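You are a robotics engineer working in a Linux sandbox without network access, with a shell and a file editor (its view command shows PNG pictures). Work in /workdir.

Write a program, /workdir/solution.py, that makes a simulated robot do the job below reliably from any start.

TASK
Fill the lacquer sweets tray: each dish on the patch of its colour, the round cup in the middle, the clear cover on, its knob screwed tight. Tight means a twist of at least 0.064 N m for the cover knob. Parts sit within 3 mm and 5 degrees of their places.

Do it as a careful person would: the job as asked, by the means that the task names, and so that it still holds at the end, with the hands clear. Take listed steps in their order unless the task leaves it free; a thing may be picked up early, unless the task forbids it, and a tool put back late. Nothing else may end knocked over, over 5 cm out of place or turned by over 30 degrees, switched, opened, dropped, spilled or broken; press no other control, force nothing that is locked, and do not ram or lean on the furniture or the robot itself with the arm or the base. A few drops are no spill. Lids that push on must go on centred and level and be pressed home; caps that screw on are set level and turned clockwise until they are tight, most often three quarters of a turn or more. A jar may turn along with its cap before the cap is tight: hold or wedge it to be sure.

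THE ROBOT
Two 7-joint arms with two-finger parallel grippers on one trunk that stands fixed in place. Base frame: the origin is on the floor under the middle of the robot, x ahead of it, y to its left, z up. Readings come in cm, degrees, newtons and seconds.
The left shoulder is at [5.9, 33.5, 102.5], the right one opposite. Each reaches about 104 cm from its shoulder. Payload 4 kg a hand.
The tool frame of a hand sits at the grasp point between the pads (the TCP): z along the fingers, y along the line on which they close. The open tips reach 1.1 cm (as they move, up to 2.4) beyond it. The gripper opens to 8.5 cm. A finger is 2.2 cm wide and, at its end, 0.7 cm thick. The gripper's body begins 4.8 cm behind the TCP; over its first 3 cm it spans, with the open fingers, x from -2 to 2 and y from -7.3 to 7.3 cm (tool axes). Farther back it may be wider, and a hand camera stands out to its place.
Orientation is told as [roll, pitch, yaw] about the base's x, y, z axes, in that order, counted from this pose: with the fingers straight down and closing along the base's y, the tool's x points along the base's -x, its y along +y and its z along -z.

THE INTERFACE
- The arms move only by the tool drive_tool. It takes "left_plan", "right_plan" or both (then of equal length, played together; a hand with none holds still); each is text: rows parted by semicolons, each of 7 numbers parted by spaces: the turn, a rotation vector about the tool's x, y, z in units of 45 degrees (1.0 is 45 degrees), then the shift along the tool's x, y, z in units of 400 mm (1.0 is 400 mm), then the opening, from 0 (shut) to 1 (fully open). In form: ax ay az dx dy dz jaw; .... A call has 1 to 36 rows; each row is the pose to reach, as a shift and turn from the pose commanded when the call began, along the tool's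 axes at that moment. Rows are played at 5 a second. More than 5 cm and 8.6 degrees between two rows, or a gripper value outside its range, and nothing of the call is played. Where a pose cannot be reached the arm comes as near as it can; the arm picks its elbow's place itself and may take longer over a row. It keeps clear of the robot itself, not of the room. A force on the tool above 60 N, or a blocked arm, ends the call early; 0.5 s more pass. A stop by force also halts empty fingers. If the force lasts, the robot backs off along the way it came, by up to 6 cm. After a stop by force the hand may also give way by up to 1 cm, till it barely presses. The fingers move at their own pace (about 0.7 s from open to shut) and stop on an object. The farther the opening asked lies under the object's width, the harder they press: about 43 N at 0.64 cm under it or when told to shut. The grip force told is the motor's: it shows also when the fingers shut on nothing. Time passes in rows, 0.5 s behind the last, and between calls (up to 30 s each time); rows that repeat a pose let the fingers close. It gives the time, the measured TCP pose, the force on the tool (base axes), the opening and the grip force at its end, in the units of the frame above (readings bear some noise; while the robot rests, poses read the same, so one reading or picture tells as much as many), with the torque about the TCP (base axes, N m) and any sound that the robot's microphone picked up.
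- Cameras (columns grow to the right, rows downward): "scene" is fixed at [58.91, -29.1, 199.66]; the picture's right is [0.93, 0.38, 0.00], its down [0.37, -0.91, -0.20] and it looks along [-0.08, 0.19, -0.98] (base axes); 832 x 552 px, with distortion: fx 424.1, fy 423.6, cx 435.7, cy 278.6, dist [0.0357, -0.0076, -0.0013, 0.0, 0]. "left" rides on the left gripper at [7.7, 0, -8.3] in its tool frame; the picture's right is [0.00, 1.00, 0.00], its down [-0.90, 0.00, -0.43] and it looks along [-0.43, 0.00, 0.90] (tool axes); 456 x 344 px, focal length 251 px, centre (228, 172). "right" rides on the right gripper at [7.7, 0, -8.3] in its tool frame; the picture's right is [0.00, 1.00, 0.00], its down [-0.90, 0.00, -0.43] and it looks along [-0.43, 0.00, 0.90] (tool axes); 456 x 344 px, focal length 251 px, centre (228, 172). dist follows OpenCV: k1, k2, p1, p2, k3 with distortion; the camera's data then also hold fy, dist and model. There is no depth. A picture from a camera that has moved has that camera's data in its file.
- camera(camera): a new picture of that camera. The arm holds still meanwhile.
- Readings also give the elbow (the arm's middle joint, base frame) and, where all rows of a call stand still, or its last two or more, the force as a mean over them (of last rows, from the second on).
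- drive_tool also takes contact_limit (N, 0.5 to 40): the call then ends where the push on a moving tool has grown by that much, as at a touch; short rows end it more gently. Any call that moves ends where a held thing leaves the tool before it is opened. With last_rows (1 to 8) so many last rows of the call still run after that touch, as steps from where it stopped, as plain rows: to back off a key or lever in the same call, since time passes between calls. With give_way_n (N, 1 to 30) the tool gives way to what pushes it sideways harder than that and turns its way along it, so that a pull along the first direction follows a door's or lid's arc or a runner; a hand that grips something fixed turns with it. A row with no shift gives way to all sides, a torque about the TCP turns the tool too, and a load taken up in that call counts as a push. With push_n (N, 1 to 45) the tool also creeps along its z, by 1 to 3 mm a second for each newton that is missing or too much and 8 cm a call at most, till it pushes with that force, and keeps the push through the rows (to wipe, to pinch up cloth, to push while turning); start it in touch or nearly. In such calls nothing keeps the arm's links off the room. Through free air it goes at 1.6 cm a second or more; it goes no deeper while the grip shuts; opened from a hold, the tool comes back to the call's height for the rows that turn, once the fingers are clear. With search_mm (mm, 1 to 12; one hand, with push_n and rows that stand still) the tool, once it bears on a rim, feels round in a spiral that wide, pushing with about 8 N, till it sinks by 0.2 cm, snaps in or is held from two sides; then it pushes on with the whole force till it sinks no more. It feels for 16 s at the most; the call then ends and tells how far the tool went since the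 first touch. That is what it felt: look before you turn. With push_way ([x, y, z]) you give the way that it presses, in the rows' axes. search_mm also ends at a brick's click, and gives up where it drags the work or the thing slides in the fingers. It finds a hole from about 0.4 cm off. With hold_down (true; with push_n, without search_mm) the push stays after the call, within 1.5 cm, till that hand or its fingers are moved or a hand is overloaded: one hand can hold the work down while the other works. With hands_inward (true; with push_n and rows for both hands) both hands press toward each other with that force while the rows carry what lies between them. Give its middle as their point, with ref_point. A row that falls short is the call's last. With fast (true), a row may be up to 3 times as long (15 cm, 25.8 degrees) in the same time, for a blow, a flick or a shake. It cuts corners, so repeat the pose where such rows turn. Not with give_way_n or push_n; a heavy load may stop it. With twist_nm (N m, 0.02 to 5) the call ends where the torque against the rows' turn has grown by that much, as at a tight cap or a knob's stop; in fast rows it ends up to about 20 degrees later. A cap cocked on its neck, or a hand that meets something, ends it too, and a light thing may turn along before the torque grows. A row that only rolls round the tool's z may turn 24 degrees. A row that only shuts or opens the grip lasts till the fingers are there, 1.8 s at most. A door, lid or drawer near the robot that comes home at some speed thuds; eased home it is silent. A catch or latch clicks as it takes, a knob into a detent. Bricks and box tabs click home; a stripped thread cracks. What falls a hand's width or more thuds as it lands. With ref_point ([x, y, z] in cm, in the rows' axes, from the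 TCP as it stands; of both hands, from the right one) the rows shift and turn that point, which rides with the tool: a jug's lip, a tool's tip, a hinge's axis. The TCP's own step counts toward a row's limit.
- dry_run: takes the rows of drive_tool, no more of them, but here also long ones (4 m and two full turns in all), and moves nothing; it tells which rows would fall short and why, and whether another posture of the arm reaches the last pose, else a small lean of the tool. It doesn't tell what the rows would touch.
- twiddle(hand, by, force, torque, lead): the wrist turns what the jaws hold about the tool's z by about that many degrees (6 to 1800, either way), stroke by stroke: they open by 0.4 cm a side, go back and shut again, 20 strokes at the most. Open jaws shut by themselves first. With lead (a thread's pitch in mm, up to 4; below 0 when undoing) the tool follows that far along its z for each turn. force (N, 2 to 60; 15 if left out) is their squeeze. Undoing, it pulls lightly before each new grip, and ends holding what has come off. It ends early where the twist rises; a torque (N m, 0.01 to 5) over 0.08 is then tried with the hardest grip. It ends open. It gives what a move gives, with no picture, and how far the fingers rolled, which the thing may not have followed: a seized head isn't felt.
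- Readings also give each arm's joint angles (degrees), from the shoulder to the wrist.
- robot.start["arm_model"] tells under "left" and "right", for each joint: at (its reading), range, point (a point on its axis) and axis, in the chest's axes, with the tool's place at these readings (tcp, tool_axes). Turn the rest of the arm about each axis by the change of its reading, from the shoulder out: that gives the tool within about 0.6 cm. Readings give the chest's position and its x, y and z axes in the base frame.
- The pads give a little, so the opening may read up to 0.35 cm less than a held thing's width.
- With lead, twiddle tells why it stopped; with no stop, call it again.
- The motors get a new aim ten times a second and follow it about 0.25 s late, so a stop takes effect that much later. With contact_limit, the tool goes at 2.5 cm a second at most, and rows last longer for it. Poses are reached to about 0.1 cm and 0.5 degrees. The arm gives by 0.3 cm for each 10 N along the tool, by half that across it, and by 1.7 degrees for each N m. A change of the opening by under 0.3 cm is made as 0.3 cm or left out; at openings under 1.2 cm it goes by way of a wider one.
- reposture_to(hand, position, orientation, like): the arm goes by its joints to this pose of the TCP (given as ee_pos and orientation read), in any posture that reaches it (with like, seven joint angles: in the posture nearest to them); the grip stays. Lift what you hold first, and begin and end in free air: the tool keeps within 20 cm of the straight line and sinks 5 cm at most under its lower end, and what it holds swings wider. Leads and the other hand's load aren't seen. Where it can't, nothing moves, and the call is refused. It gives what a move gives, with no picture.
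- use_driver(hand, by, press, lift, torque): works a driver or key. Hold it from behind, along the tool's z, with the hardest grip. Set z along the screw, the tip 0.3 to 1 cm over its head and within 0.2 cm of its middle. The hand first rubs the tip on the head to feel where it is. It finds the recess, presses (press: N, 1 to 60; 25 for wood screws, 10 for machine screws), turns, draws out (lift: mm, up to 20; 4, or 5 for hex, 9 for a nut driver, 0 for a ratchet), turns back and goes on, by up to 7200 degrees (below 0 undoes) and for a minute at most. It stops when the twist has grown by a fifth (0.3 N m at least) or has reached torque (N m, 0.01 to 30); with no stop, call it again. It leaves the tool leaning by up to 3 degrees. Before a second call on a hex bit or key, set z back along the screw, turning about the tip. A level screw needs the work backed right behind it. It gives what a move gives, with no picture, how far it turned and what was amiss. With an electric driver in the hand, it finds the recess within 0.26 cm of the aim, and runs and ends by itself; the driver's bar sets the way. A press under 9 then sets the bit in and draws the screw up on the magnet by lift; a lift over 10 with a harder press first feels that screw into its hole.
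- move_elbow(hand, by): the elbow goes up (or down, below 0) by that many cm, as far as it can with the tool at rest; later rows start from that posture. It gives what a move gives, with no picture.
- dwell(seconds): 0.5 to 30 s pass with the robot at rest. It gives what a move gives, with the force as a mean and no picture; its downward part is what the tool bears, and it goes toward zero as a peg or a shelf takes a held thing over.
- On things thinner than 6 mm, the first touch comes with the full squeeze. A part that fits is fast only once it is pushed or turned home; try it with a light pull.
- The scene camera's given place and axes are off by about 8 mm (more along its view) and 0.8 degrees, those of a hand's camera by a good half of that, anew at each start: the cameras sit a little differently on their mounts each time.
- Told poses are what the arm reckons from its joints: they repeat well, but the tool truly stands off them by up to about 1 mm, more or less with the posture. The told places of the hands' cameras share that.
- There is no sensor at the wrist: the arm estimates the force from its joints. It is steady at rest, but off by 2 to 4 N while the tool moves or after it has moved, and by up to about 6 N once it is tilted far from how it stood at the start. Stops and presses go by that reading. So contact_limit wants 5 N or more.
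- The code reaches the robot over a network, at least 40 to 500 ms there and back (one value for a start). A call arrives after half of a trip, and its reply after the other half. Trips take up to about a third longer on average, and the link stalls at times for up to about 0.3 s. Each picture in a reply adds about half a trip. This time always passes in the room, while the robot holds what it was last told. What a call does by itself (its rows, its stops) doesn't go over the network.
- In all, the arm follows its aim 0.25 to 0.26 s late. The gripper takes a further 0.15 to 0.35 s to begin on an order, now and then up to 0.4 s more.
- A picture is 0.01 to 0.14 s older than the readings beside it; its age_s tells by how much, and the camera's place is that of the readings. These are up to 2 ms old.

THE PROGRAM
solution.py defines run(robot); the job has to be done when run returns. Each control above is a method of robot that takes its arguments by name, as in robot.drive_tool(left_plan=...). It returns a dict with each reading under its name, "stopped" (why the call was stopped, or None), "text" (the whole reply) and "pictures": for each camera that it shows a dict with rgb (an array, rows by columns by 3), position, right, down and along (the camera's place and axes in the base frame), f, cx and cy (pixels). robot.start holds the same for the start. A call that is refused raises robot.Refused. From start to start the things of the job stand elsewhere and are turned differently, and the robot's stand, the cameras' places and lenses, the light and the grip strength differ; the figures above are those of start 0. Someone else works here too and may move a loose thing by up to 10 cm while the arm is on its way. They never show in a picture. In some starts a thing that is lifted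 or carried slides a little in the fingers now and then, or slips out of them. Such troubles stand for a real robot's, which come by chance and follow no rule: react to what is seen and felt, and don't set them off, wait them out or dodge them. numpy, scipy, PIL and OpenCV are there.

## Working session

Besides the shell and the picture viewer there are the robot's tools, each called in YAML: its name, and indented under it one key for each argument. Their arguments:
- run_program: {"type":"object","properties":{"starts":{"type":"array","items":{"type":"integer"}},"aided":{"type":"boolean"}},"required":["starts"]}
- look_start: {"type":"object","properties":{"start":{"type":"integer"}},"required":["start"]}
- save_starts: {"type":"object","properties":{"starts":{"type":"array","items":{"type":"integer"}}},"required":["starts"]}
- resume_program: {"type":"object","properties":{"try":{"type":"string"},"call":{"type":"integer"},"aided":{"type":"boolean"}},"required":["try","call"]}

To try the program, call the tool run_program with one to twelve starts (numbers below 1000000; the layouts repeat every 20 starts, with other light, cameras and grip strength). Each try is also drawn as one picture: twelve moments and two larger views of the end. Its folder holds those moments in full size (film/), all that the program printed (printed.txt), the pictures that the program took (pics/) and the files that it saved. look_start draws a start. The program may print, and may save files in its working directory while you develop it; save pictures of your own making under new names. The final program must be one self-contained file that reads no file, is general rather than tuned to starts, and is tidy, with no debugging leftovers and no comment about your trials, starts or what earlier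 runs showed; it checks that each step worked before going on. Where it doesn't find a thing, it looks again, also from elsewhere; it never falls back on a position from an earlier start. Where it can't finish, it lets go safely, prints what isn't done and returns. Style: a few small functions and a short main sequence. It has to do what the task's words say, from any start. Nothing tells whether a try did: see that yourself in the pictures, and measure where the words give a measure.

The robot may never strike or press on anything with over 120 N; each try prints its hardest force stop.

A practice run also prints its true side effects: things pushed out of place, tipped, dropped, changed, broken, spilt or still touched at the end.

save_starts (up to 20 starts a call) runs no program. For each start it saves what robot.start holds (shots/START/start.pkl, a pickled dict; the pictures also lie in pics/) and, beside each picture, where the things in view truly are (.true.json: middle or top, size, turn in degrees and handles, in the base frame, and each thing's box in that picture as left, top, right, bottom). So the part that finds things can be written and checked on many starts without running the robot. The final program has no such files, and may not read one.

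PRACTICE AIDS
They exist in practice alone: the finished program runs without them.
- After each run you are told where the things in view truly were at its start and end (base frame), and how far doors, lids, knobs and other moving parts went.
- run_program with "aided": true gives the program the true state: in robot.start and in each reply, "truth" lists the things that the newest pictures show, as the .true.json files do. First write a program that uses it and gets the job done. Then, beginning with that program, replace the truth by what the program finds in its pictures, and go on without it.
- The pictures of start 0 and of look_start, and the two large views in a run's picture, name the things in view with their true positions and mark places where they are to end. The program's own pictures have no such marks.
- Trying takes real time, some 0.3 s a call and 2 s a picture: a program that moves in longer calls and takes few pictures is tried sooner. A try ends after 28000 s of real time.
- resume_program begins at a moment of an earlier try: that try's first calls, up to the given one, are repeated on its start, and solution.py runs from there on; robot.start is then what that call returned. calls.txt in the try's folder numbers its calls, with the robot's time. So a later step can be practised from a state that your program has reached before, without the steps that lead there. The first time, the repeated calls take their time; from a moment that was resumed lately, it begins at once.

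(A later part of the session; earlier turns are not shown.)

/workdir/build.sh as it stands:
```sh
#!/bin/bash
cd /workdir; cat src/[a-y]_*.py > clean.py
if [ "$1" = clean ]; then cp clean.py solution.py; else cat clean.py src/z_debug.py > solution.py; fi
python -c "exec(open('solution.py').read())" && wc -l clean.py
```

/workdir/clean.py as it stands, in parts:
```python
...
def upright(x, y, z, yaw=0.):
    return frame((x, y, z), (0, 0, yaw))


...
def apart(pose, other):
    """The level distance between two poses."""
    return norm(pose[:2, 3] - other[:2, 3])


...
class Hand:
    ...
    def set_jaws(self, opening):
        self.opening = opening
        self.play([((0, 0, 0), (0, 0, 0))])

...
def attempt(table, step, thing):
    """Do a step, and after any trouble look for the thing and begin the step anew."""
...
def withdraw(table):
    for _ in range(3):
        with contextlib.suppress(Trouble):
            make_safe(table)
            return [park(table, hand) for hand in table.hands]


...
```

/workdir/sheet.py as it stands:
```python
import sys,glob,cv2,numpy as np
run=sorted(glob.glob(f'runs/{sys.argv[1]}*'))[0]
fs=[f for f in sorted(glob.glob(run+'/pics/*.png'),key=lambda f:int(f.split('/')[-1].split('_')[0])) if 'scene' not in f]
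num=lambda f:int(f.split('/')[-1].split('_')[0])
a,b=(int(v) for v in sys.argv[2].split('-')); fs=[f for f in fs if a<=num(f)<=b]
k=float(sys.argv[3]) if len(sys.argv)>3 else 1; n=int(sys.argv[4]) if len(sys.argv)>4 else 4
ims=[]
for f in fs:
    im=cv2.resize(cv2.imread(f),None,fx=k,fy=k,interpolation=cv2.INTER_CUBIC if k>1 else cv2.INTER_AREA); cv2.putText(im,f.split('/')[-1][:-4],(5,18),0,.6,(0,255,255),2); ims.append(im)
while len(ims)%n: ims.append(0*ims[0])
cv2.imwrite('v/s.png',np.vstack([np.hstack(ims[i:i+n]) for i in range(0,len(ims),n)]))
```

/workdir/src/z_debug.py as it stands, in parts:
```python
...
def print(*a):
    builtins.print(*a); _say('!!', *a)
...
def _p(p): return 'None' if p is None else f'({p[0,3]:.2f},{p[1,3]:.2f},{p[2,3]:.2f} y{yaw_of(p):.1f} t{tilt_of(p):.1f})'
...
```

View /workdir/runs/039_start54/film.png

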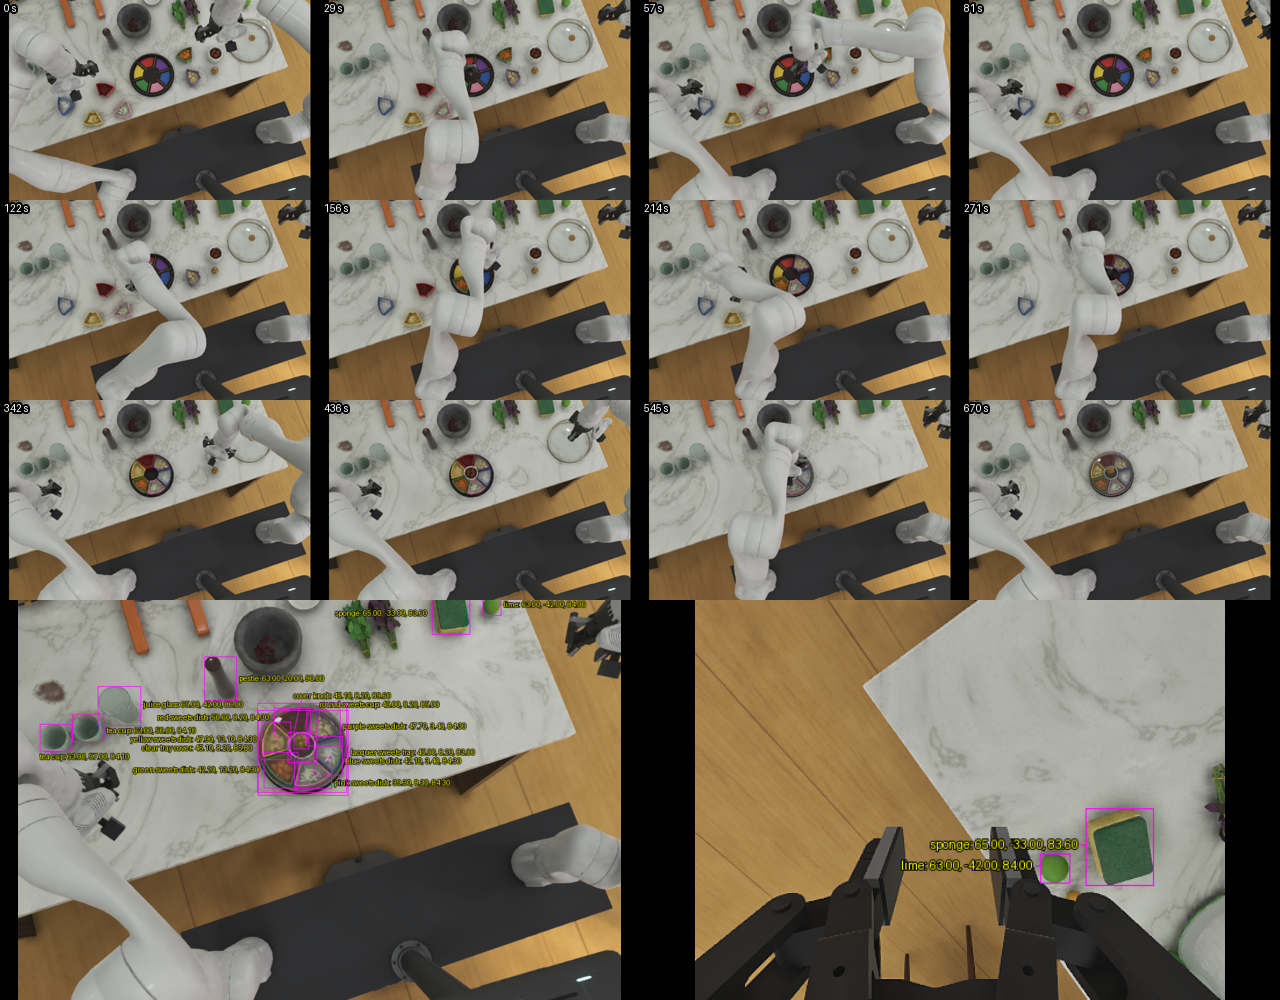

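```bash
cd /workdir && grep -n -B6 -A45 "> start_knob" runs/039_start54/debug.txt | cut -c1-200
```

```text
389-     seated? pink dish (-0.02,0.02,0.00 y-0.0 t0.0) 0.87
390-     seated? red dish (-0.04,-0.01,0.00 y-0.3 t0.0) 1.00
391-     seated? yellow dish (-0.04,-0.11,0.00 y-0.7 t0.0) 0.98
392-     seated? blue dish (-0.06,0.04,0.00 y0.9 t0.0) 0.94
393-     seated? cup (-0.01,-0.02,0.00 y-0.0 t0.0) 1.00
394-   < review True gre(0.00,-0.00,0.00 y-0.4 t0.0) pur(-0.20,-0.03,0.00 y-0.0 t0.0) pin(-0.02,0.02,0.00 y-0.0 t0.0) red(-0.04,-0.01,0.00 y-0.3 t0.0) yel(-0.04,-0.11,0.00 y-0.7 t0.0) blu(-0.06,0.04,0
395:> start_knob  knob
396-> pick  right knob
397-  180 t369.6 r n15 (37.98,-18.42,88.98 y-45.1 t0.3) w70 j [23, 18, -2, 117, 1, 44, 109] jaw 4.0 0.1 F[-0.1, 1.1, -1.8] Tz -0.24   
398-  181 LOOK right
399-     search knob0 (38.04,-18.32,82.00 y0.0 t0.0) 0.92
400-  182 t371.0 r n1 (38.01,-18.31,88.98 y-45.0 t0.3) w70 j [23, 18, -2, 117, 1, 44, 109] jaw 4.0 0.0 F[-0.2, 1.0, -1.8] Tz -0.19   
401-  183 t374.4 r n13 (38.03,-18.31,85.24 y-45.0 t0.1) w70 j [24, 23, 0, 120, 0, 37, 110] jaw 4.0 0.0 F[0.1, 1.2, 0.9] Tz -0.13 {'contact_limit': 7}  
402-  184 t376.4 r n1 (38.04,-18.31,85.26 y-45.0 t0.1) w70 j [24, 23, 0, 120, 0, 37, 110] jaw 2.97 40.5 F[0.2, 1.1, 0.9] Tz -0.11   
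403-  185 t377.4 r n1 (38.02,-18.30,86.81 y-45.0 t0.2) w70 j [24, 21, -1, 119, 0, 40, 110] jaw 2.97 40.8 F[-0.5, 1.3, -2.0] Tz -0.08   
404-> set_on  right cover  
405-  186 t378.6 r n2 (38.04,-18.31,89.34 y-45.0 t0.2) w70 j [24, 18, -1, 117, 0, 45, 110] jaw 2.97 41.2 F[-0.3, -0.1, -2.4] Tz -0.23   
406-  187 t383.0 r n18 (45.95,-37.42,94.10 y-30.7 t0.1) w25 j [-5, 19, 2, 104, -1, 57, 156] jaw 2.97 40.8 F[0.5, 0.3, -1.6] Tz -0.26   
407-  188 LOOK right
408-     hold (0.01,-0.01,-3.26 y45.0 t0.1) -> (0.10,0.01,-3.36 y45.0 t0.1) [ 0. -0. -0.]
409-     search cover0 (46.00,-37.47,82.00 y0.0 t0.0) 0.96
410-> lower right 
411-  189 t384.5 r n1 (45.95,-37.41,94.10 y-30.7 t0.1) w25 j [-5, 19, 2, 104, -1, 57, 156] jaw 2.97 41.2 F[0.4, 0.3, -1.7] Tz -0.28   
412-  190 t389.2 r n20 (45.86,-37.41,91.77 y-30.7 t0.1) w25 j [-6, 21, 1, 106, -1, 53, 156] jaw 2.97 40.7 F[0.8, -0.7, -0.5] Tz -0.26 {'contact_limit': 6}  
413-  191 t391.9 r n9 (45.84,-37.41,91.10 y-30.7 t0.1) w25 j [-6, 22, 1, 107, -1, 51, 156] jaw 2.97 41.0 F[0.1, 1.0, 0.5] Tz -0.16 {'contact_limit': 6} stopped in row 9 (right hand): the force on the 
414-   < lower -0.08305536959375104
415-   < set_on 0.08305536959375104
416-> thread_takes  right
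417-  192 t401.1 r n34 (45.87,-37.40,91.00 y29.4 t0.1) w325 j [40, 36, 71, 109, -38, 64, -104] jaw 2.97 40.2 F[-0.9, 0.3, 5.5] Tz -0.16 {'push_n': 8}  
418-  193 t402.1 r n1 (45.89,-37.39,92.33 y29.3 t0.1) w325 j [41, 35, 72, 107, -37, 66, -106] jaw 2.97 40.3 F[0.7, -0.9, -2.5] Tz -0.12   
419-  194 LOOK right
420-     fit cover (45.90,-37.38,83.27 y0.0 t0.2) 0.91
421-  195 t405.7 r n11 (45.83,-37.40,91.00 y29.3 t0.1) w325 j [40, 36, 71, 109, -38, 64, -104] jaw 2.97 40.4 F[0.5, 0.1, 0.5] Tz -0.2 {'contact_limit': 6} stopped in row 11 (right hand): the force on 
422-> let_go right
423-  196 t407.1 r n1 (45.83,-37.40,91.00 y29.3 t0.1) w325 j [40, 36, 71, 109, -38, 64, -104] jaw 3.97 0.0 F[0.4, 0.1, 0.4] Tz -0.18   
424-  197 t408.4 r n3 (45.85,-37.45,96.01 y29.3 t0.1) w325 j [43, 32, 75, 104, -33, 70, -109] jaw 3.97 0.1 F[0.4, 0.4, -1.0] Tz -0.27   
425-   < thread_takes True
426-> screw  cover
427-  198 t410.1 r n4 (46.02,-37.51,94.37 y30.2 t0.0) w324 j [41, 33, 73, 105, -34, 68, -107] jaw 3.97 0.1 F[1.6, -0.5, 0.1] Tz 0.08   
428-  199 LOOK right
429-     search cover0 (45.86,-37.42,82.00 y0.0 t0.0) 0.90
430-  200 t411.5 r n1 (45.91,-37.48,94.37 y30.2 t0.0) w324 j [42, 33, 73, 105, -34, 68, -107] jaw 3.97 0.1 F[2.0, -0.7, -0.4] Tz 0.02   
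431-  201 t414.7 r n12 (45.91,-37.43,90.96 y30.2 t0.0) w324 j [40, 36, 70, 108, -38, 64, -104] jaw 3.97 0.1 F[-0.8, 0.6, 1.3] Tz 0.01 {'contact_limit': 7}  
432-> stroke right cover 
433-  202 t419.6 r n13 (45.91,-37.44,90.96 y-19.8 t0.1) w14 j [-53, 56, -89, 105, 57, 81, 111] jaw 3.97 0.1 F[1.1, -0.3, -0.2] Tz -0.31   
434-  203 t420.5 r n1 (45.82,-37.37,90.94 y-20.0 t0.1) w15 j [-53, 56, -89, 106, 57, 81, 110] jaw 3.97 0.0 F[0.3, -0.2, -0.1] Tz -0.23   
435-  204 t421.5 r n1 (45.81,-37.42,90.89 y-29.9 t0.1) w24 j [-53, 54, -87, 106, 56, 79, 102] jaw 3.97 0.0 F[0.0, 1.4, -1.4] Tz -0.14   
436-  205 t423.5 r n1 (45.82,-37.42,90.94 y-29.9 t0.0) w24 j [-53, 54, -87, 106, 56, 79, 102] jaw 2.97 40.9 F[-0.1, 1.4, -1.4] Tz -0.18   
437-  206 t435.5 r n29 (45.84,-37.36,90.87 y30.2 t0.1) w324 j [-9, 22, -3, 107, 2, 51, -145] jaw 2.97 41.6 F[-0.6, 0.9, -1.2] Tz 0.09 {'push_n': 10, 'twist_nm': 0.25} stopped in row 29 (right hand): t
438-  207 t437.9 r n8 (45.85,-37.36,90.87 y22.4 t0.2) w332 j [-7, 22, -1, 107, 0, 51, -152] jaw 2.97 41.4 F[-2.1, 1.0, 10.2] Tz -0.11 {'push_n': 10}  
439-  208 t439.7 r n1 (45.84,-37.37,90.86 y22.3 t0.1) w332 j [-7, 22, -1, 107, 0, 51, -152] jaw 4.0 0.0 F[0.7, 0.8, -0.2] Tz -0.11   
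440-   < stroke 0.0
```

```bash
cd /workdir && grep -n "LOOK" runs/039_start54/debug.txt | sed -n '/ 17[0-9] LOOK/p' && cat > b13.py <<'E'
def body(table, robot):
    global carry_over
    keep, offsets = carry_over, list(OFFSETS)
    def dropping(table, hand, goal, height, wound=None):
        if not offsets or hand.load is not table.knob or apart(goal, table.cover.pose) > .5:
            return keep(table, hand, goal, height, wound)
        way = upright(*offsets.pop(0), 0)
        keep(table, hand, way @ goal, height, wound)
        print('DROP at', way[:2, 3])
        hand.set_jaws(4.5)
    carry_over = dropping
    try:
        attempt(table, start_knob, table.knob)
        print('knob started', _p(table.cover.pose))
    except Trouble as t: print('FAILED', t)
    withdraw(table)
E
(echo "OFFSETS=[(-2.8,2.8),(0,0)]"; cat b13.py) > b13x.py && python mkresume.py 039_start54 181 b13x.py
```

```text
366:  171 LOOK right
379:  177 LOOK right
385:  179 LOOK right
1144 clean.py
```

resume_program:
  try: "039_start54"
  call: 179

```text
start 54: the program ran to its end; ended at 525 s after 74 calls; force stops 0; side effects: none; picture: runs/040_start54/film.png
truly, at the start (base frame, cm): lacquer sweets tray middle [45.0, 8.0, 83.0], turned -90.0 degrees; red sweets dish middle [44.7, 29.3, 83.5], turned -119.0 degrees; yellow sweets dish middle [34.6, 37.1, 83.5], turned 74.0 degrees; green sweets dish middle [48.3, -8.6, 83.5], turned -78.0 degrees; pink sweets dish middle [33.5, 24.0, 83.5], turned -60.0 degrees; blue sweets dish middle [43.6, 46.5, 83.5], turned -3.0 degrees; purple sweets dish middle [38.2, -8.6, 83.5], turned -1.0 degrees; round sweets cup middle [44.7, -20.6, 84.2], turned -92.0 degrees; clear tray cover middle [45.9, -37.4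, 85.0], turned 159.0 degrees; cover knob middle [38.0, -18.3, 83.5], turned 113.0 degrees; pestle middle [63.0, 20.0, 90.0], turned -90.0 degrees; juice glass middle [65.0, 42.0, 86.0], turned -82.0 degrees; tea cup middle [63.0, 50.0, 84.1], turned -86.0 degrees; mint bunch middle [67.2, -12.0, 83.6], turned -90.0 degrees; perilla bunch middle [67.2, -18.5, 83.6], turned -90.0 degrees; sponge middle [65.0, -33.0, 83.6]
truly, at the end (base frame, cm): lacquer sweets tray middle [44.9, 8.2, 83.0], turned -91.0 degrees; red sweets dish middle [50.6, 8.2, 84.3], turned -91.0 degrees; yellow sweets dish middle [47.8, 13.1, 84.3], turned -31.0 degrees; green sweets dish middle [42.1, 13.2, 84.3], turned 29.0 degrees; pink sweets dish middle [39.2, 8.3, 84.3], turned 89.0 degrees; blue sweets dish middle [42.1, 3.4, 84.3], turned 149.0 degrees; purple sweets dish middle [47.6, 3.4, 84.3], turned -151.0 degrees; round sweets cup middle [44.9, 8.2, 85.0], turned -63.0 degrees; clear tray cover middle [45.9, -37.4, 85.0], turned 159.0 degrees; cover knob middle [45.9, -37.4, 89.3], turned -71.0 degrees; lime middle [63.0, -42.0, 84.0], turned -80.0 degrees; juice glass middle [65.0, 42.0, 86.0], turned -82.0 degrees; tea cup middle [63.0, 50.0, 84.1], turned -86.0 degrees; tea cup middle [63.0, 57.0, 84.1], turned -98.0 degrees; sponge middle [65.0, -33.0, 83.6]; pestle middle [63.0, 20.0, 90.0], turned -90.0 degrees
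DROP at [-2.8  2.8]
Trouble: the knob slipped out of the fingers
DROP at [0. 0.]
Trouble: the knob slipped out of the fingers
knob started (45.98,-37.46,82.00 y0.0 t0.0)
```

```bash
cd /workdir && cut -c1-190 runs/040_start54/debug.txt | grep -v "^  [0-9]* t[0-9.]* [lr] n" | head -120; rm -f v/s.png; python sheet.py 040 0-999 0.6 5
```

```text
> start_knob  knob
> pick  right knob
  2 LOOK right
     search knob0 (38.03,-18.25,82.00 y0.0 t0.0) 0.95
> set_on  right cover  
!! DROP at [-2.8  2.8]
!! Trouble: the knob slipped out of the fingers
> make_safe 
> find  knob
  11 LOOK right
     search knob0 (45.32,-37.00,87.85 y0.0 t0.0) 0.33
     search knob73 (44.23,-32.59,86.89 y-23.5 t0.0) 0.88
     search knob90 (44.28,-32.61,86.89 y-29.4 t0.0) 0.62
     search knob180 (44.10,-32.82,86.91 y0.0 t0.0) 0.28
> start_knob  knob
> find  cover
  13 LOOK right
     search cover0 (45.96,-37.47,82.00 y0.0 t0.0) 0.98
> find  knob
  15 LOOK right
     search knob0 (43.89,-32.72,86.90 y0.0 t0.0) 0.41
     search knob73 (44.21,-32.54,86.88 y-23.3 t0.0) 0.90
     search knob90 (44.22,-32.64,86.88 y-28.7 t0.0) 0.52
     search knob180 (44.27,-32.85,86.90 y0.0 t0.0) 0.42
> pick  right knob
  17 LOOK right
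     search knob0 (44.12,-32.79,86.88 y-23.3 t0.0) 0.33
     search knob73 (44.19,-32.59,86.88 y-23.1 t0.0) 1.00
     search knob90 (44.22,-32.51,86.86 y-25.2 t0.0) 0.68
     search knob180 (44.07,-32.92,87.03 y0.0 t0.0) 0.68
> turn_over  right
  24 LOOK right
     hold (-0.00,0.01,-3.26 y90.1 t0.1) -> (0.13,0.00,-3.39 y90.7 t0.1) [ 0.   -0.    0.54]
> lower right
   < lower -0.23400614031457678
> let_go right
> pick  right knob
  42 LOOK right
     search knob0 (49.02,-11.92,82.00 y-153.4 t0.0) 0.91
     search knob73 (48.93,-12.03,82.00 y162.1 t0.0) 0.47
     search knob90 (48.83,-11.37,82.00 y5.7 t0.0) 0.39
     search knob180 (48.86,-11.71,82.00 y0.0 t0.0) 0.47
> set_on  right cover  
!! DROP at [0. 0.]
!! Trouble: the knob slipped out of the fingers
> make_safe 
> find  knob
  53 LOOK right
     search knob0 (45.95,-37.43,87.85 y59.6 t0.0) 0.98
     search knob73 (46.41,-37.75,87.85 y-124.2 t0.0) 0.40
     search knob90 (45.53,-37.18,87.85 y55.4 t0.0) 0.35
     search knob180 (46.17,-37.57,87.85 y59.6 t0.0) 0.66
> start_knob  knob
> find  cover
  55 LOOK right
     search cover0 (45.98,-37.46,82.00 y0.0 t0.0) 0.96
> find  knob
  57 LOOK right
     search knob0 (45.95,-37.43,87.85 y59.6 t0.0) 0.98
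     search knob73 (45.80,-37.43,87.85 y66.0 t0.0) 0.47
     search knob90 (46.37,-37.70,87.85 y-122.9 t0.0) 0.46
     search knob180 (46.24,-37.60,87.64 y0.0 t0.0) 0.69
  59 LOOK right
     search knob0 (45.92,-37.41,87.85 y59.6 t0.0) 0.92
     search knob73 (45.69,-37.37,87.85 y69.9 t0.0) 0.41
     search knob90 (46.82,-37.89,87.22 y-116.3 t0.0) 0.46
     search knob180 (46.09,-37.53,87.85 y59.6 t0.0) 0.60
> thread_takes  right
  68 LOOK right
     fit cover (45.79,-37.35,83.31 y0.0 t0.3) 0.92
> let_go right
   < thread_takes True
!! knob started (45.98,-37.46,82.00 y0.0 t0.0)
> make_safe 
cpu 5.9366961190000005 calls 74 looks 12
tray (44.99,8.25,82.00 y-0.4 t0.0)
red dish (50.68,8.20,82.80 y-0.7 t0.0)
yellow dish (47.97,13.10,82.80 y58.9 t0.0)
green dish (42.16,13.24,82.80 y119.2 t0.0)
pink dish (39.28,8.27,82.80 y179.6 t0.0)
blue dish (42.16,3.34,82.80 y-119.5 t0.0)
purple dish (47.70,3.42,82.80 y-60.4 t0.0)
cup (44.99,8.23,82.80 y-0.4 t0.0)
cover (45.98,-37.46,82.00 y0.0 t0.0)
```

View /workdir/v/s.png

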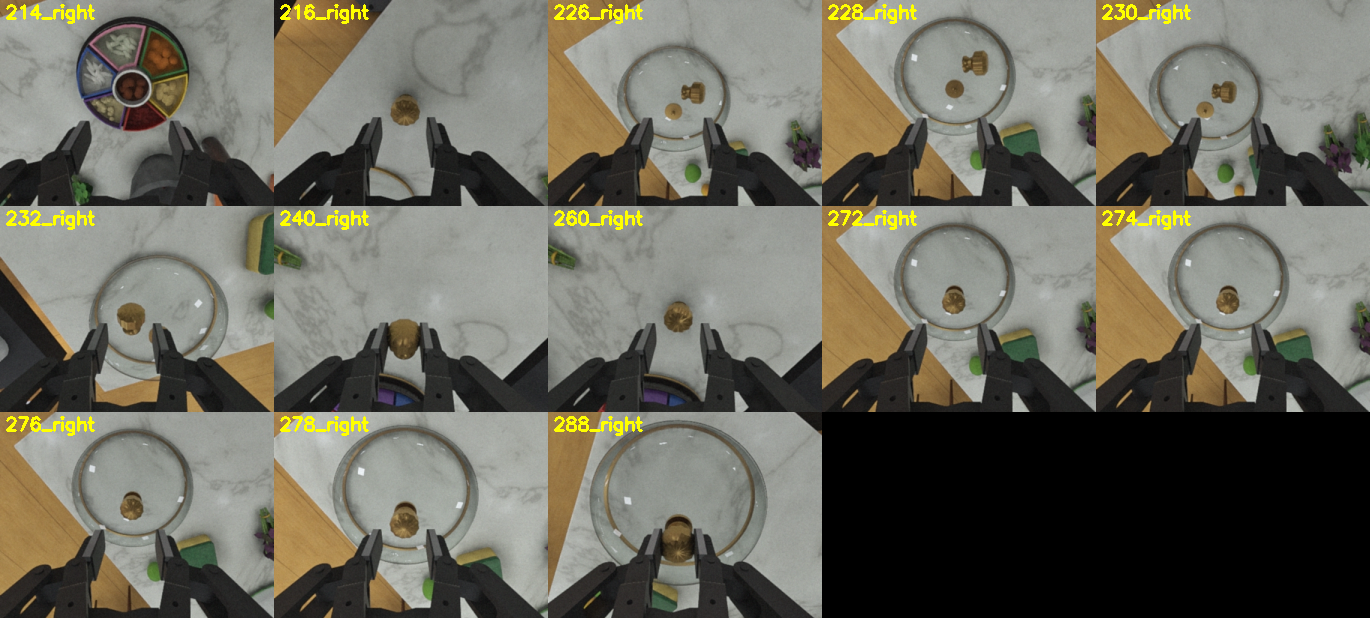

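```bash
cd /workdir && (echo "OFFSETS=[(-2.8,6.8),(-.4,1.0)]"; cat b13.py) > b13x.py && python mkresume.py 039_start54 181 b13x.py
```

```text
1144 clean.py
```

resume_program:
  try: "039_start54"
  call: 179

```text
start 54: the program ran to its end; ended at 499 s after 62 calls; force stops 0; side effects: none; picture: runs/041_start54/film.png
truly, at the start (base frame, cm): lacquer sweets tray middle [45.0, 8.0, 83.0], turned -90.0 degrees; red sweets dish middle [44.7, 29.3, 83.5], turned -119.0 degrees; yellow sweets dish middle [34.6, 37.1, 83.5], turned 74.0 degrees; green sweets dish middle [48.3, -8.6, 83.5], turned -78.0 degrees; pink sweets dish middle [33.5, 24.0, 83.5], turned -60.0 degrees; blue sweets dish middle [43.6, 46.5, 83.5], turned -3.0 degrees; purple sweets dish middle [38.2, -8.6, 83.5], turned -1.0 degrees; round sweets cup middle [44.7, -20.6, 84.2], turned -92.0 degrees; clear tray cover middle [45.9, -37.4, 85.0], turned 159.0 degrees; cover knob middle [38.0, -18.3, 83.5], turned 113.0 degrees; pestle middle [63.0, 20.0, 90.0], turned -90.0 degrees; juice glass middle [65.0, 42.0, 86.0], turned -82.0 degrees; tea cup middle [63.0, 50.0, 84.1], turned -86.0 degrees; mint bunch middle [67.2, -12.0, 83.6], turned -90.0 degrees; perilla bunch middle [67.2, -18.5, 83.6], turned -90.0 degrees; sponge middle [65.0, -33.0, 83.6]
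truly, at the end (base frame, cm): lacquer sweets tray middle [44.9, 8.2, 83.0], turned -91.0 degrees; red sweets dish middle [50.6, 8.2, 84.3], turned -91.0 degrees; yellow sweets dish middle [47.8, 13.1, 84.3], turned -31.0 degrees; green sweets dish middle [42.1, 13.2, 84.3], turned 29.0 degrees; pink sweets dish middle [39.2, 8.3, 84.3], turned 89.0 degrees; blue sweets dish middle [42.1, 3.4, 84.3], turned 149.0 degrees; purple sweets dish middle [47.6, 3.4, 84.3], turned -151.0 degrees; round sweets cup middle [44.9, 8.2, 85.0], turned -63.0 degrees; clear tray cover middle [46.2, -37.4, 85.0], turned 157.0 degrees; cover knob middle [46.2, -37.4, 89.3], turned 178.0 degrees; lime middle [63.0, -42.0, 84.0], turned -80.0 degrees; juice glass middle [65.0, 42.0, 86.0], turned -82.0 degrees; tea cup middle [63.0, 50.0, 84.1], turned -86.0 degrees; tea cup middle [63.0, 57.0, 84.1], turned -98.0 degrees; sponge middle [65.0, -33.0, 83.6]; pestle middle [63.0, 20.0, 90.0], turned -90.0 degrees
DROP at [-2.8  6.8]
Trouble: the knob slipped out of the fingers
DROP at [-0.4  1. ]
Trouble: the knob slipped out of the fingers
knob started (45.99,-37.47,82.00 y0.0 t0.0)
```

```bash
cd /workdir && (echo "OFFSETS=[(-3.5,9.2),(-4.2,10.5)]"; cat b13.py) > b13x.py && python mkresume.py 039_start54 181 b13x.py
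```

```text
1144 clean.py
```

resume_program:
  try: "039_start54"
  call: 179

```text
start 54: the program ran to its end; ended at 549 s after 76 calls; force stops 0; side effects: none; picture: runs/042_start54/film.png
truly, at the start (base frame, cm): lacquer sweets tray middle [45.0, 8.0, 83.0], turned -90.0 degrees; red sweets dish middle [44.7, 29.3, 83.5], turned -119.0 degrees; yellow sweets dish middle [34.6, 37.1, 83.5], turned 74.0 degrees; green sweets dish middle [48.3, -8.6, 83.5], turned -78.0 degrees; pink sweets dish middle [33.5, 24.0, 83.5], turned -60.0 degrees; blue sweets dish middle [43.6, 46.5, 83.5], turned -3.0 degrees; purple sweets dish middle [38.2, -8.6, 83.5], turned -1.0 degrees; round sweets cup middle [44.7, -20.6, 84.2], turned -92.0 degrees; clear tray cover middle [45.9, -37.4, 85.0], turned 159.0 degrees; cover knob middle [38.0, -18.3, 83.5], turned 113.0 degrees; pestle middle [63.0, 20.0, 90.0], turned -90.0 degrees; juice glass middle [65.0, 42.0, 86.0], turned -82.0 degrees; tea cup middle [63.0, 50.0, 84.1], turned -86.0 degrees; mint bunch middle [67.2, -12.0, 83.6], turned -90.0 degrees; perilla bunch middle [67.2, -18.5, 83.6], turned -90.0 degrees; sponge middle [65.0, -33.0, 83.6]
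truly, at the end (base frame, cm): lacquer sweets tray middle [44.9, 8.2, 83.0], turned -91.0 degrees; red sweets dish middle [50.6, 8.2, 84.3], turned -91.0 degrees; yellow sweets dish middle [47.8, 13.1, 84.3], turned -31.0 degrees; green sweets dish middle [42.1, 13.2, 84.3], turned 29.0 degrees; pink sweets dish middle [39.2, 8.3, 84.3], turned 89.0 degrees; blue sweets dish middle [42.1, 3.4, 84.3], turned 149.0 degrees; purple sweets dish middle [47.6, 3.4, 84.3], turned -151.0 degrees; round sweets cup middle [44.9, 8.2, 85.0], turned -63.0 degrees; clear tray cover middle [45.9, -37.5, 85.0], turned 159.0 degrees; cover knob middle [45.9, -37.5, 89.3], turned 166.0 degrees; lime middle [63.0, -42.0, 84.0], turned -80.0 degrees; juice glass middle [65.0, 42.0, 86.0], turned -82.0 degrees; tea cup middle [63.0, 50.0, 84.1], turned -86.0 degrees; tea cup middle [63.0, 57.0, 84.1], turned -98.0 degrees; sponge middle [65.0, -33.0, 83.6]; pestle middle [63.0, 20.0, 90.0], turned -90.0 degrees
DROP at [-3.5  9.2]
Trouble: the knob slipped out of the fingers
DROP at [-4.2 10.5]
Trouble: the knob slipped out of the fingers
knob started (45.98,-37.49,82.00 y0.0 t0.0)
```

```bash
cd /workdir && for r in 041 042; do echo == $r; cut -c1-190 runs/${r}_start54/debug.txt | grep -v "^  [0-9]* t[0-9.]* [lr] n" | head -90 | grep -v "dish (\|^cup\|^tray"; done; rm -f v/s.png; python sheet.py 042 0-999 0.6 5; cp v/s.png v/s42.png; python sheet.py 041 0-999 0.6 5
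```

```text
== 041
> start_knob  knob
> pick  right knob
  2 LOOK right
     search knob0 (38.10,-18.29,82.00 y0.0 t0.0) 0.92
> set_on  right cover  
!! DROP at [-2.8  6.8]
!! Trouble: the knob slipped out of the fingers
> make_safe 
> find  knob
  11 LOOK right
     search knob0 (43.35,-30.74,86.58 y24.7 t0.0) 0.98
     search knob73 (43.36,-30.59,86.58 y17.8 t0.0) 0.48
     search knob90 (43.80,-30.97,86.72 y-113.0 t0.0) 0.34
     search knob180 (43.58,-30.83,86.58 y24.7 t0.0) 0.67
> start_knob  knob
> find  cover
  13 LOOK right
     search cover0 (45.95,-37.45,82.00 y0.0 t0.0) 0.99
> find  knob
  15 LOOK right
     search knob0 (43.31,-30.75,86.63 y24.7 t0.0) 0.97
     search knob73 (43.32,-30.62,86.63 y19.5 t0.0) 0.45
     search knob90 (43.79,-30.94,86.71 y-105.5 t0.0) 0.34
     search knob180 (43.53,-30.87,86.63 y24.7 t0.0) 0.70
> pick  right knob
  18 LOOK right
     search knob0 (42.92,-30.78,86.63 y24.7 t0.0) 0.84
     search knob73 (42.95,-30.64,86.48 y-33.8 t0.0) 0.50
     search knob90 (42.21,-30.90,86.56 y96.3 t0.0) 0.38
     search knob180 (42.74,-30.80,86.63 y24.7 t0.0) 0.55
> set_on  right cover  
!! DROP at [-0.4  1. ]
!! Trouble: the knob slipped out of the fingers
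> make_safe 
> find  knob
  27 LOOK right
     search knob0 (45.19,-35.95,87.54 y0.0 t0.0) 0.53
     search knob73 (45.28,-35.87,87.24 y10.9 t0.0) 0.57
     search knob90 (45.35,-35.90,87.26 y7.1 t0.0) 0.43
     search knob180 (45.35,-36.05,87.85 y150.6 t0.0) 0.58
  29 LOOK right
     search knob0 (45.24,-36.00,87.26 y150.6 t0.0) 0.64
     search knob73 (45.26,-35.92,87.25 y13.5 t0.0) 0.67
     search knob90 (45.29,-35.97,87.27 y14.8 t0.0) 0.48
     search knob180 (45.44,-36.12,87.26 y150.6 t0.0) 0.68
  32 LOOK right
     search knob0 (45.16,-35.94,87.23 y0.0 t0.0) 0.63
     search knob73 (46.64,-36.56,87.85 y-92.6 t0.0) 0.35
     search knob90 (44.65,-36.01,87.22 y86.0 t0.0) 0.40
     search knob180 (44.88,-36.05,87.23 y0.0 t0.0) 0.44
  34 LOOK right
     search knob0 (45.13,-36.01,87.27 y150.6 t0.0) 0.85
     search knob73 (45.06,-35.33,87.20 y18.7 t0.0) 0.44
     search knob90 (45.09,-35.40,87.11 y17.1 t0.0) 0.52
     search knob180 (45.14,-35.91,87.85 y0.0 t0.0) 0.58
> start_knob  knob
> find  cover
  36 LOOK right
     search cover0 (45.99,-37.42,82.00 y0.0 t0.0) 0.98
> find  knob
  38 LOOK right
     search knob0 (45.14,-36.02,87.24 y150.6 t0.0) 0.82
     search knob73 (45.07,-35.35,87.20 y17.3 t0.0) 0.43
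     search knob90 (45.09,-35.45,87.17 y16.5 t0.0) 0.50
     search knob180 (45.15,-35.87,87.85 y0.0 t0.0) 0.59
> pick  right knob
  40 LOOK right
     search knob0 (45.16,-36.05,87.20 y0.0 t0.0) 0.73
     search knob73 (45.12,-36.47,87.25 y-179.8 t0.0) 0.39
     search knob90 (44.88,-35.53,87.17 y31.0 t0.0) 0.48
     search knob180 (45.12,-35.96,87.20 y0.0 t0.0) 0.48
  42 LOOK right
     search knob0 (45.15,-36.07,87.20 y0.0 t0.0) 0.69
     search knob73 (45.10,-36.48,87.25 y178.3 t0.0) 0.39
     search knob90 (44.89,-35.54,87.17 y26.5 t0.0) 0.48
     search knob180 (45.11,-36.00,87.25 y0.0 t0.0) 0.50
> set_on  right cover  
  50 LOOK right
     hold (0.03,0.02,-3.26 y-119.9 t0.2) -> (-0.12,0.02,-3.10 y-119.9 t0.4) [-0.07 -0.58  0.  ]
     search cover0 (45.99,-37.47,82.00 y0.0 t0.0) 0.98
> lower right 
   < lower 0.39808718692080447
   < set_on 0.39808718692080447
> thread_takes  right
  56 LOOK right
     fit cover (46.12,-37.49,83.34 y0.0 t0.1) 0.94
> let_go right
   < thread_takes True
!! knob started (45.99,-37.47,82.00 y0.0 t0.0)
> make_safe 
== 042
> start_knob  knob
> pick  right knob
  2 LOOK right
     search knob0 (38.10,-18.29,82.00 y0.0 t0.0) 0.92
> set_on  right cover  
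!! DROP at [-3.5  9.2]
!! Trouble: the knob slipped out of the fingers
> make_safe 
> find  knob
  11 LOOK right
     search knob0 (57.85,-12.87,82.00 y0.0 t0.0) 0.41
     search knob73 (45.35,-36.44,87.26 y64.8 t0.0) 0.47
     search knob90 (45.26,-37.11,87.19 y113.8 t0.0) 0.35
     search knob180 (58.52,-12.48,82.00 y0.0 t0.0) 0.64
  13 LOOK right
     search knob0 (58.33,-12.60,82.00 y0.0 t0.0) 0.59
     search knob73 (58.22,-12.67,82.00 y120.2 t0.0) 0.90
     search knob90 (58.19,-12.74,82.00 y122.0 t0.0) 0.60
     search knob180 (58.50,-12.62,82.00 y0.0 t0.0) 0.65
> start_knob  knob
> pick  right knob
  18 LOOK right
     search knob0 (58.31,-12.56,82.00 y120.2 t0.0) 0.37
     search knob73 (58.17,-12.67,82.00 y121.1 t0.0) 0.87
     search knob90 (58.09,-12.74,82.00 y129.5 t0.0) 0.60
     search knob180 (58.53,-12.43,82.00 y0.0 t0.0) 0.67
> turn_over  right
  26 LOOK right
     hold (0.01,0.00,-3.29 y90.0 t0.1) -> (0.22,0.00,-3.53 y90.5 t0.1) [0.  0.  0.5]
> lower right
   < lower -0.2808257014710449
> let_go right
> pick  right knob
  44 LOOK right
     search knob0 (48.97,-11.84,82.00 y-153.4 t0.0) 0.93
     search knob73 (48.90,-11.95,82.00 y163.9 t0.0) 0.46
     search knob90 (48.76,-11.35,82.00 y24.2 t0.0) 0.39
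     search knob180 (48.81,-11.63,82.00 y0.0 t0.0) 0.46
> set_on  right cover  
!! DROP at [-4.2 10.5]
!! Trouble: the knob slipped out of the fingers
> make_safe 
> find  knob
  55 LOOK right
     search knob0 (41.81,-26.94,82.00 y75.9 t0.0) 0.92
     search knob73 (41.86,-26.79,82.00 y23.0 t0.0) 0.58
     search knob90 (41.81,-26.59,82.00 y20.7 t0.0) 0.48
     search knob180 (42.05,-27.00,82.00 y0.0 t0.0) 0.78
> start_knob  knob
> pick  right knob
  57 LOOK right
     search knob0 (41.76,-26.90,82.00 y75.9 t0.0) 0.93
     search knob73 (41.65,-26.84,82.00 y53.9 t0.0) 0.47
     search knob90 (41.85,-27.44,82.00 y-165.9 t0.0) 0.34
     search knob180 (41.86,-27.11,82.00 y75.9 t0.0) 0.44
> set_on  right cover  
  64 LOOK right
     hold (0.01,0.01,-3.28 y149.9 t0.2) -> (0.10,0.02,-3.33 y149.9 t0.2) [-0. -0. -0.]
     search cover0 (45.98,-37.49,82.00 y0.0 t0.0) 0.98
> lower right 
   < lower -0.033454903473483455
   < set_on 0.033454903473483455
> thread_takes  right
  70 LOOK right
     fit cover (45.93,-37.39,83.26 y0.0 t0.3) 0.92
> let_go right
   < thread_takes True
!! knob started (45.98,-37.49,82.00 y0.0 t0.0)
> make_safe 
cpu 5.564319828 calls 76 looks 10
cover (45.98,-37.49,82.00 y0.0 t0.0)
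```

View /workdir/v/s.png

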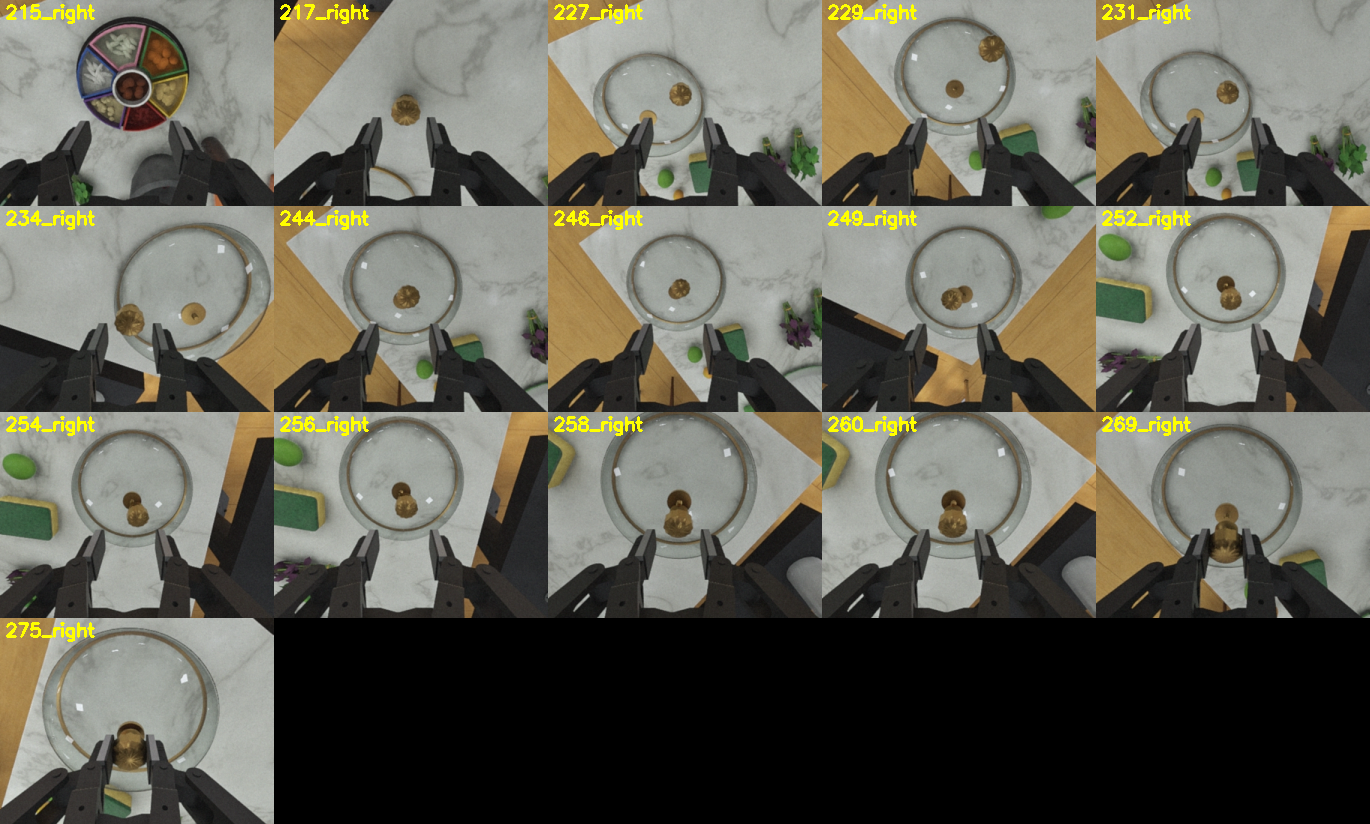

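View /workdir/v/s42.png

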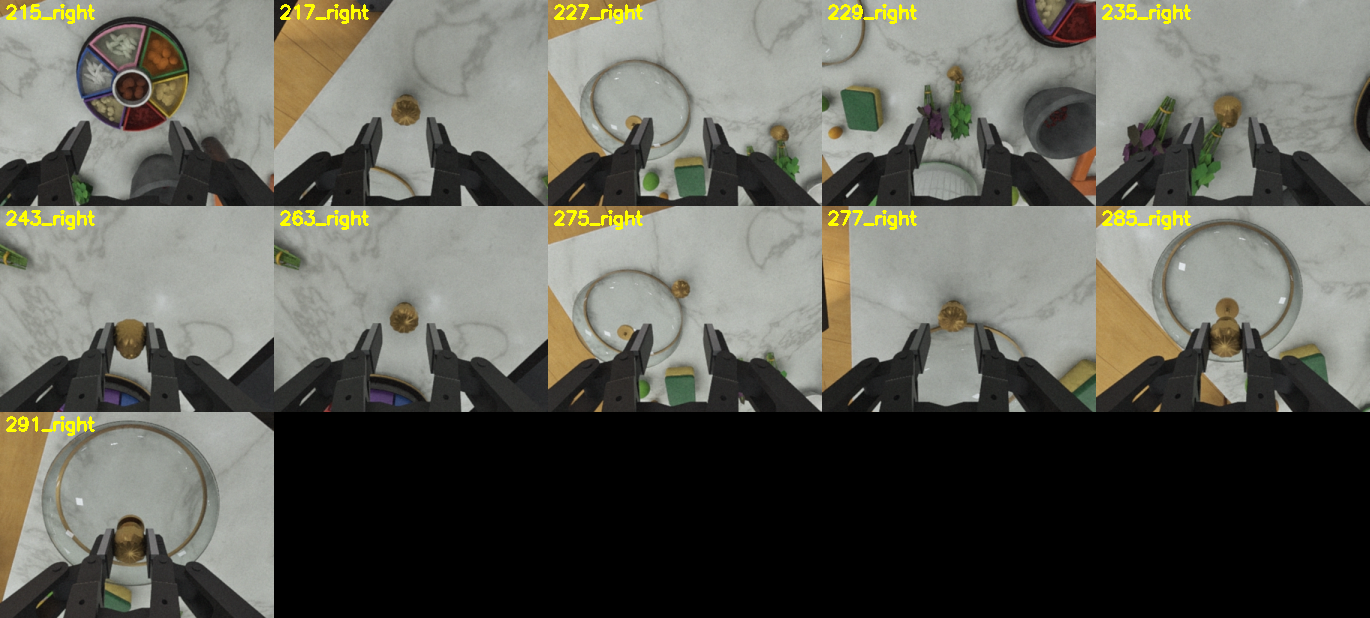

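```bash
cd /workdir && ./build.sh && rm -rf src_043 && cp -r src src_043
```

```text
1144 clean.py
```

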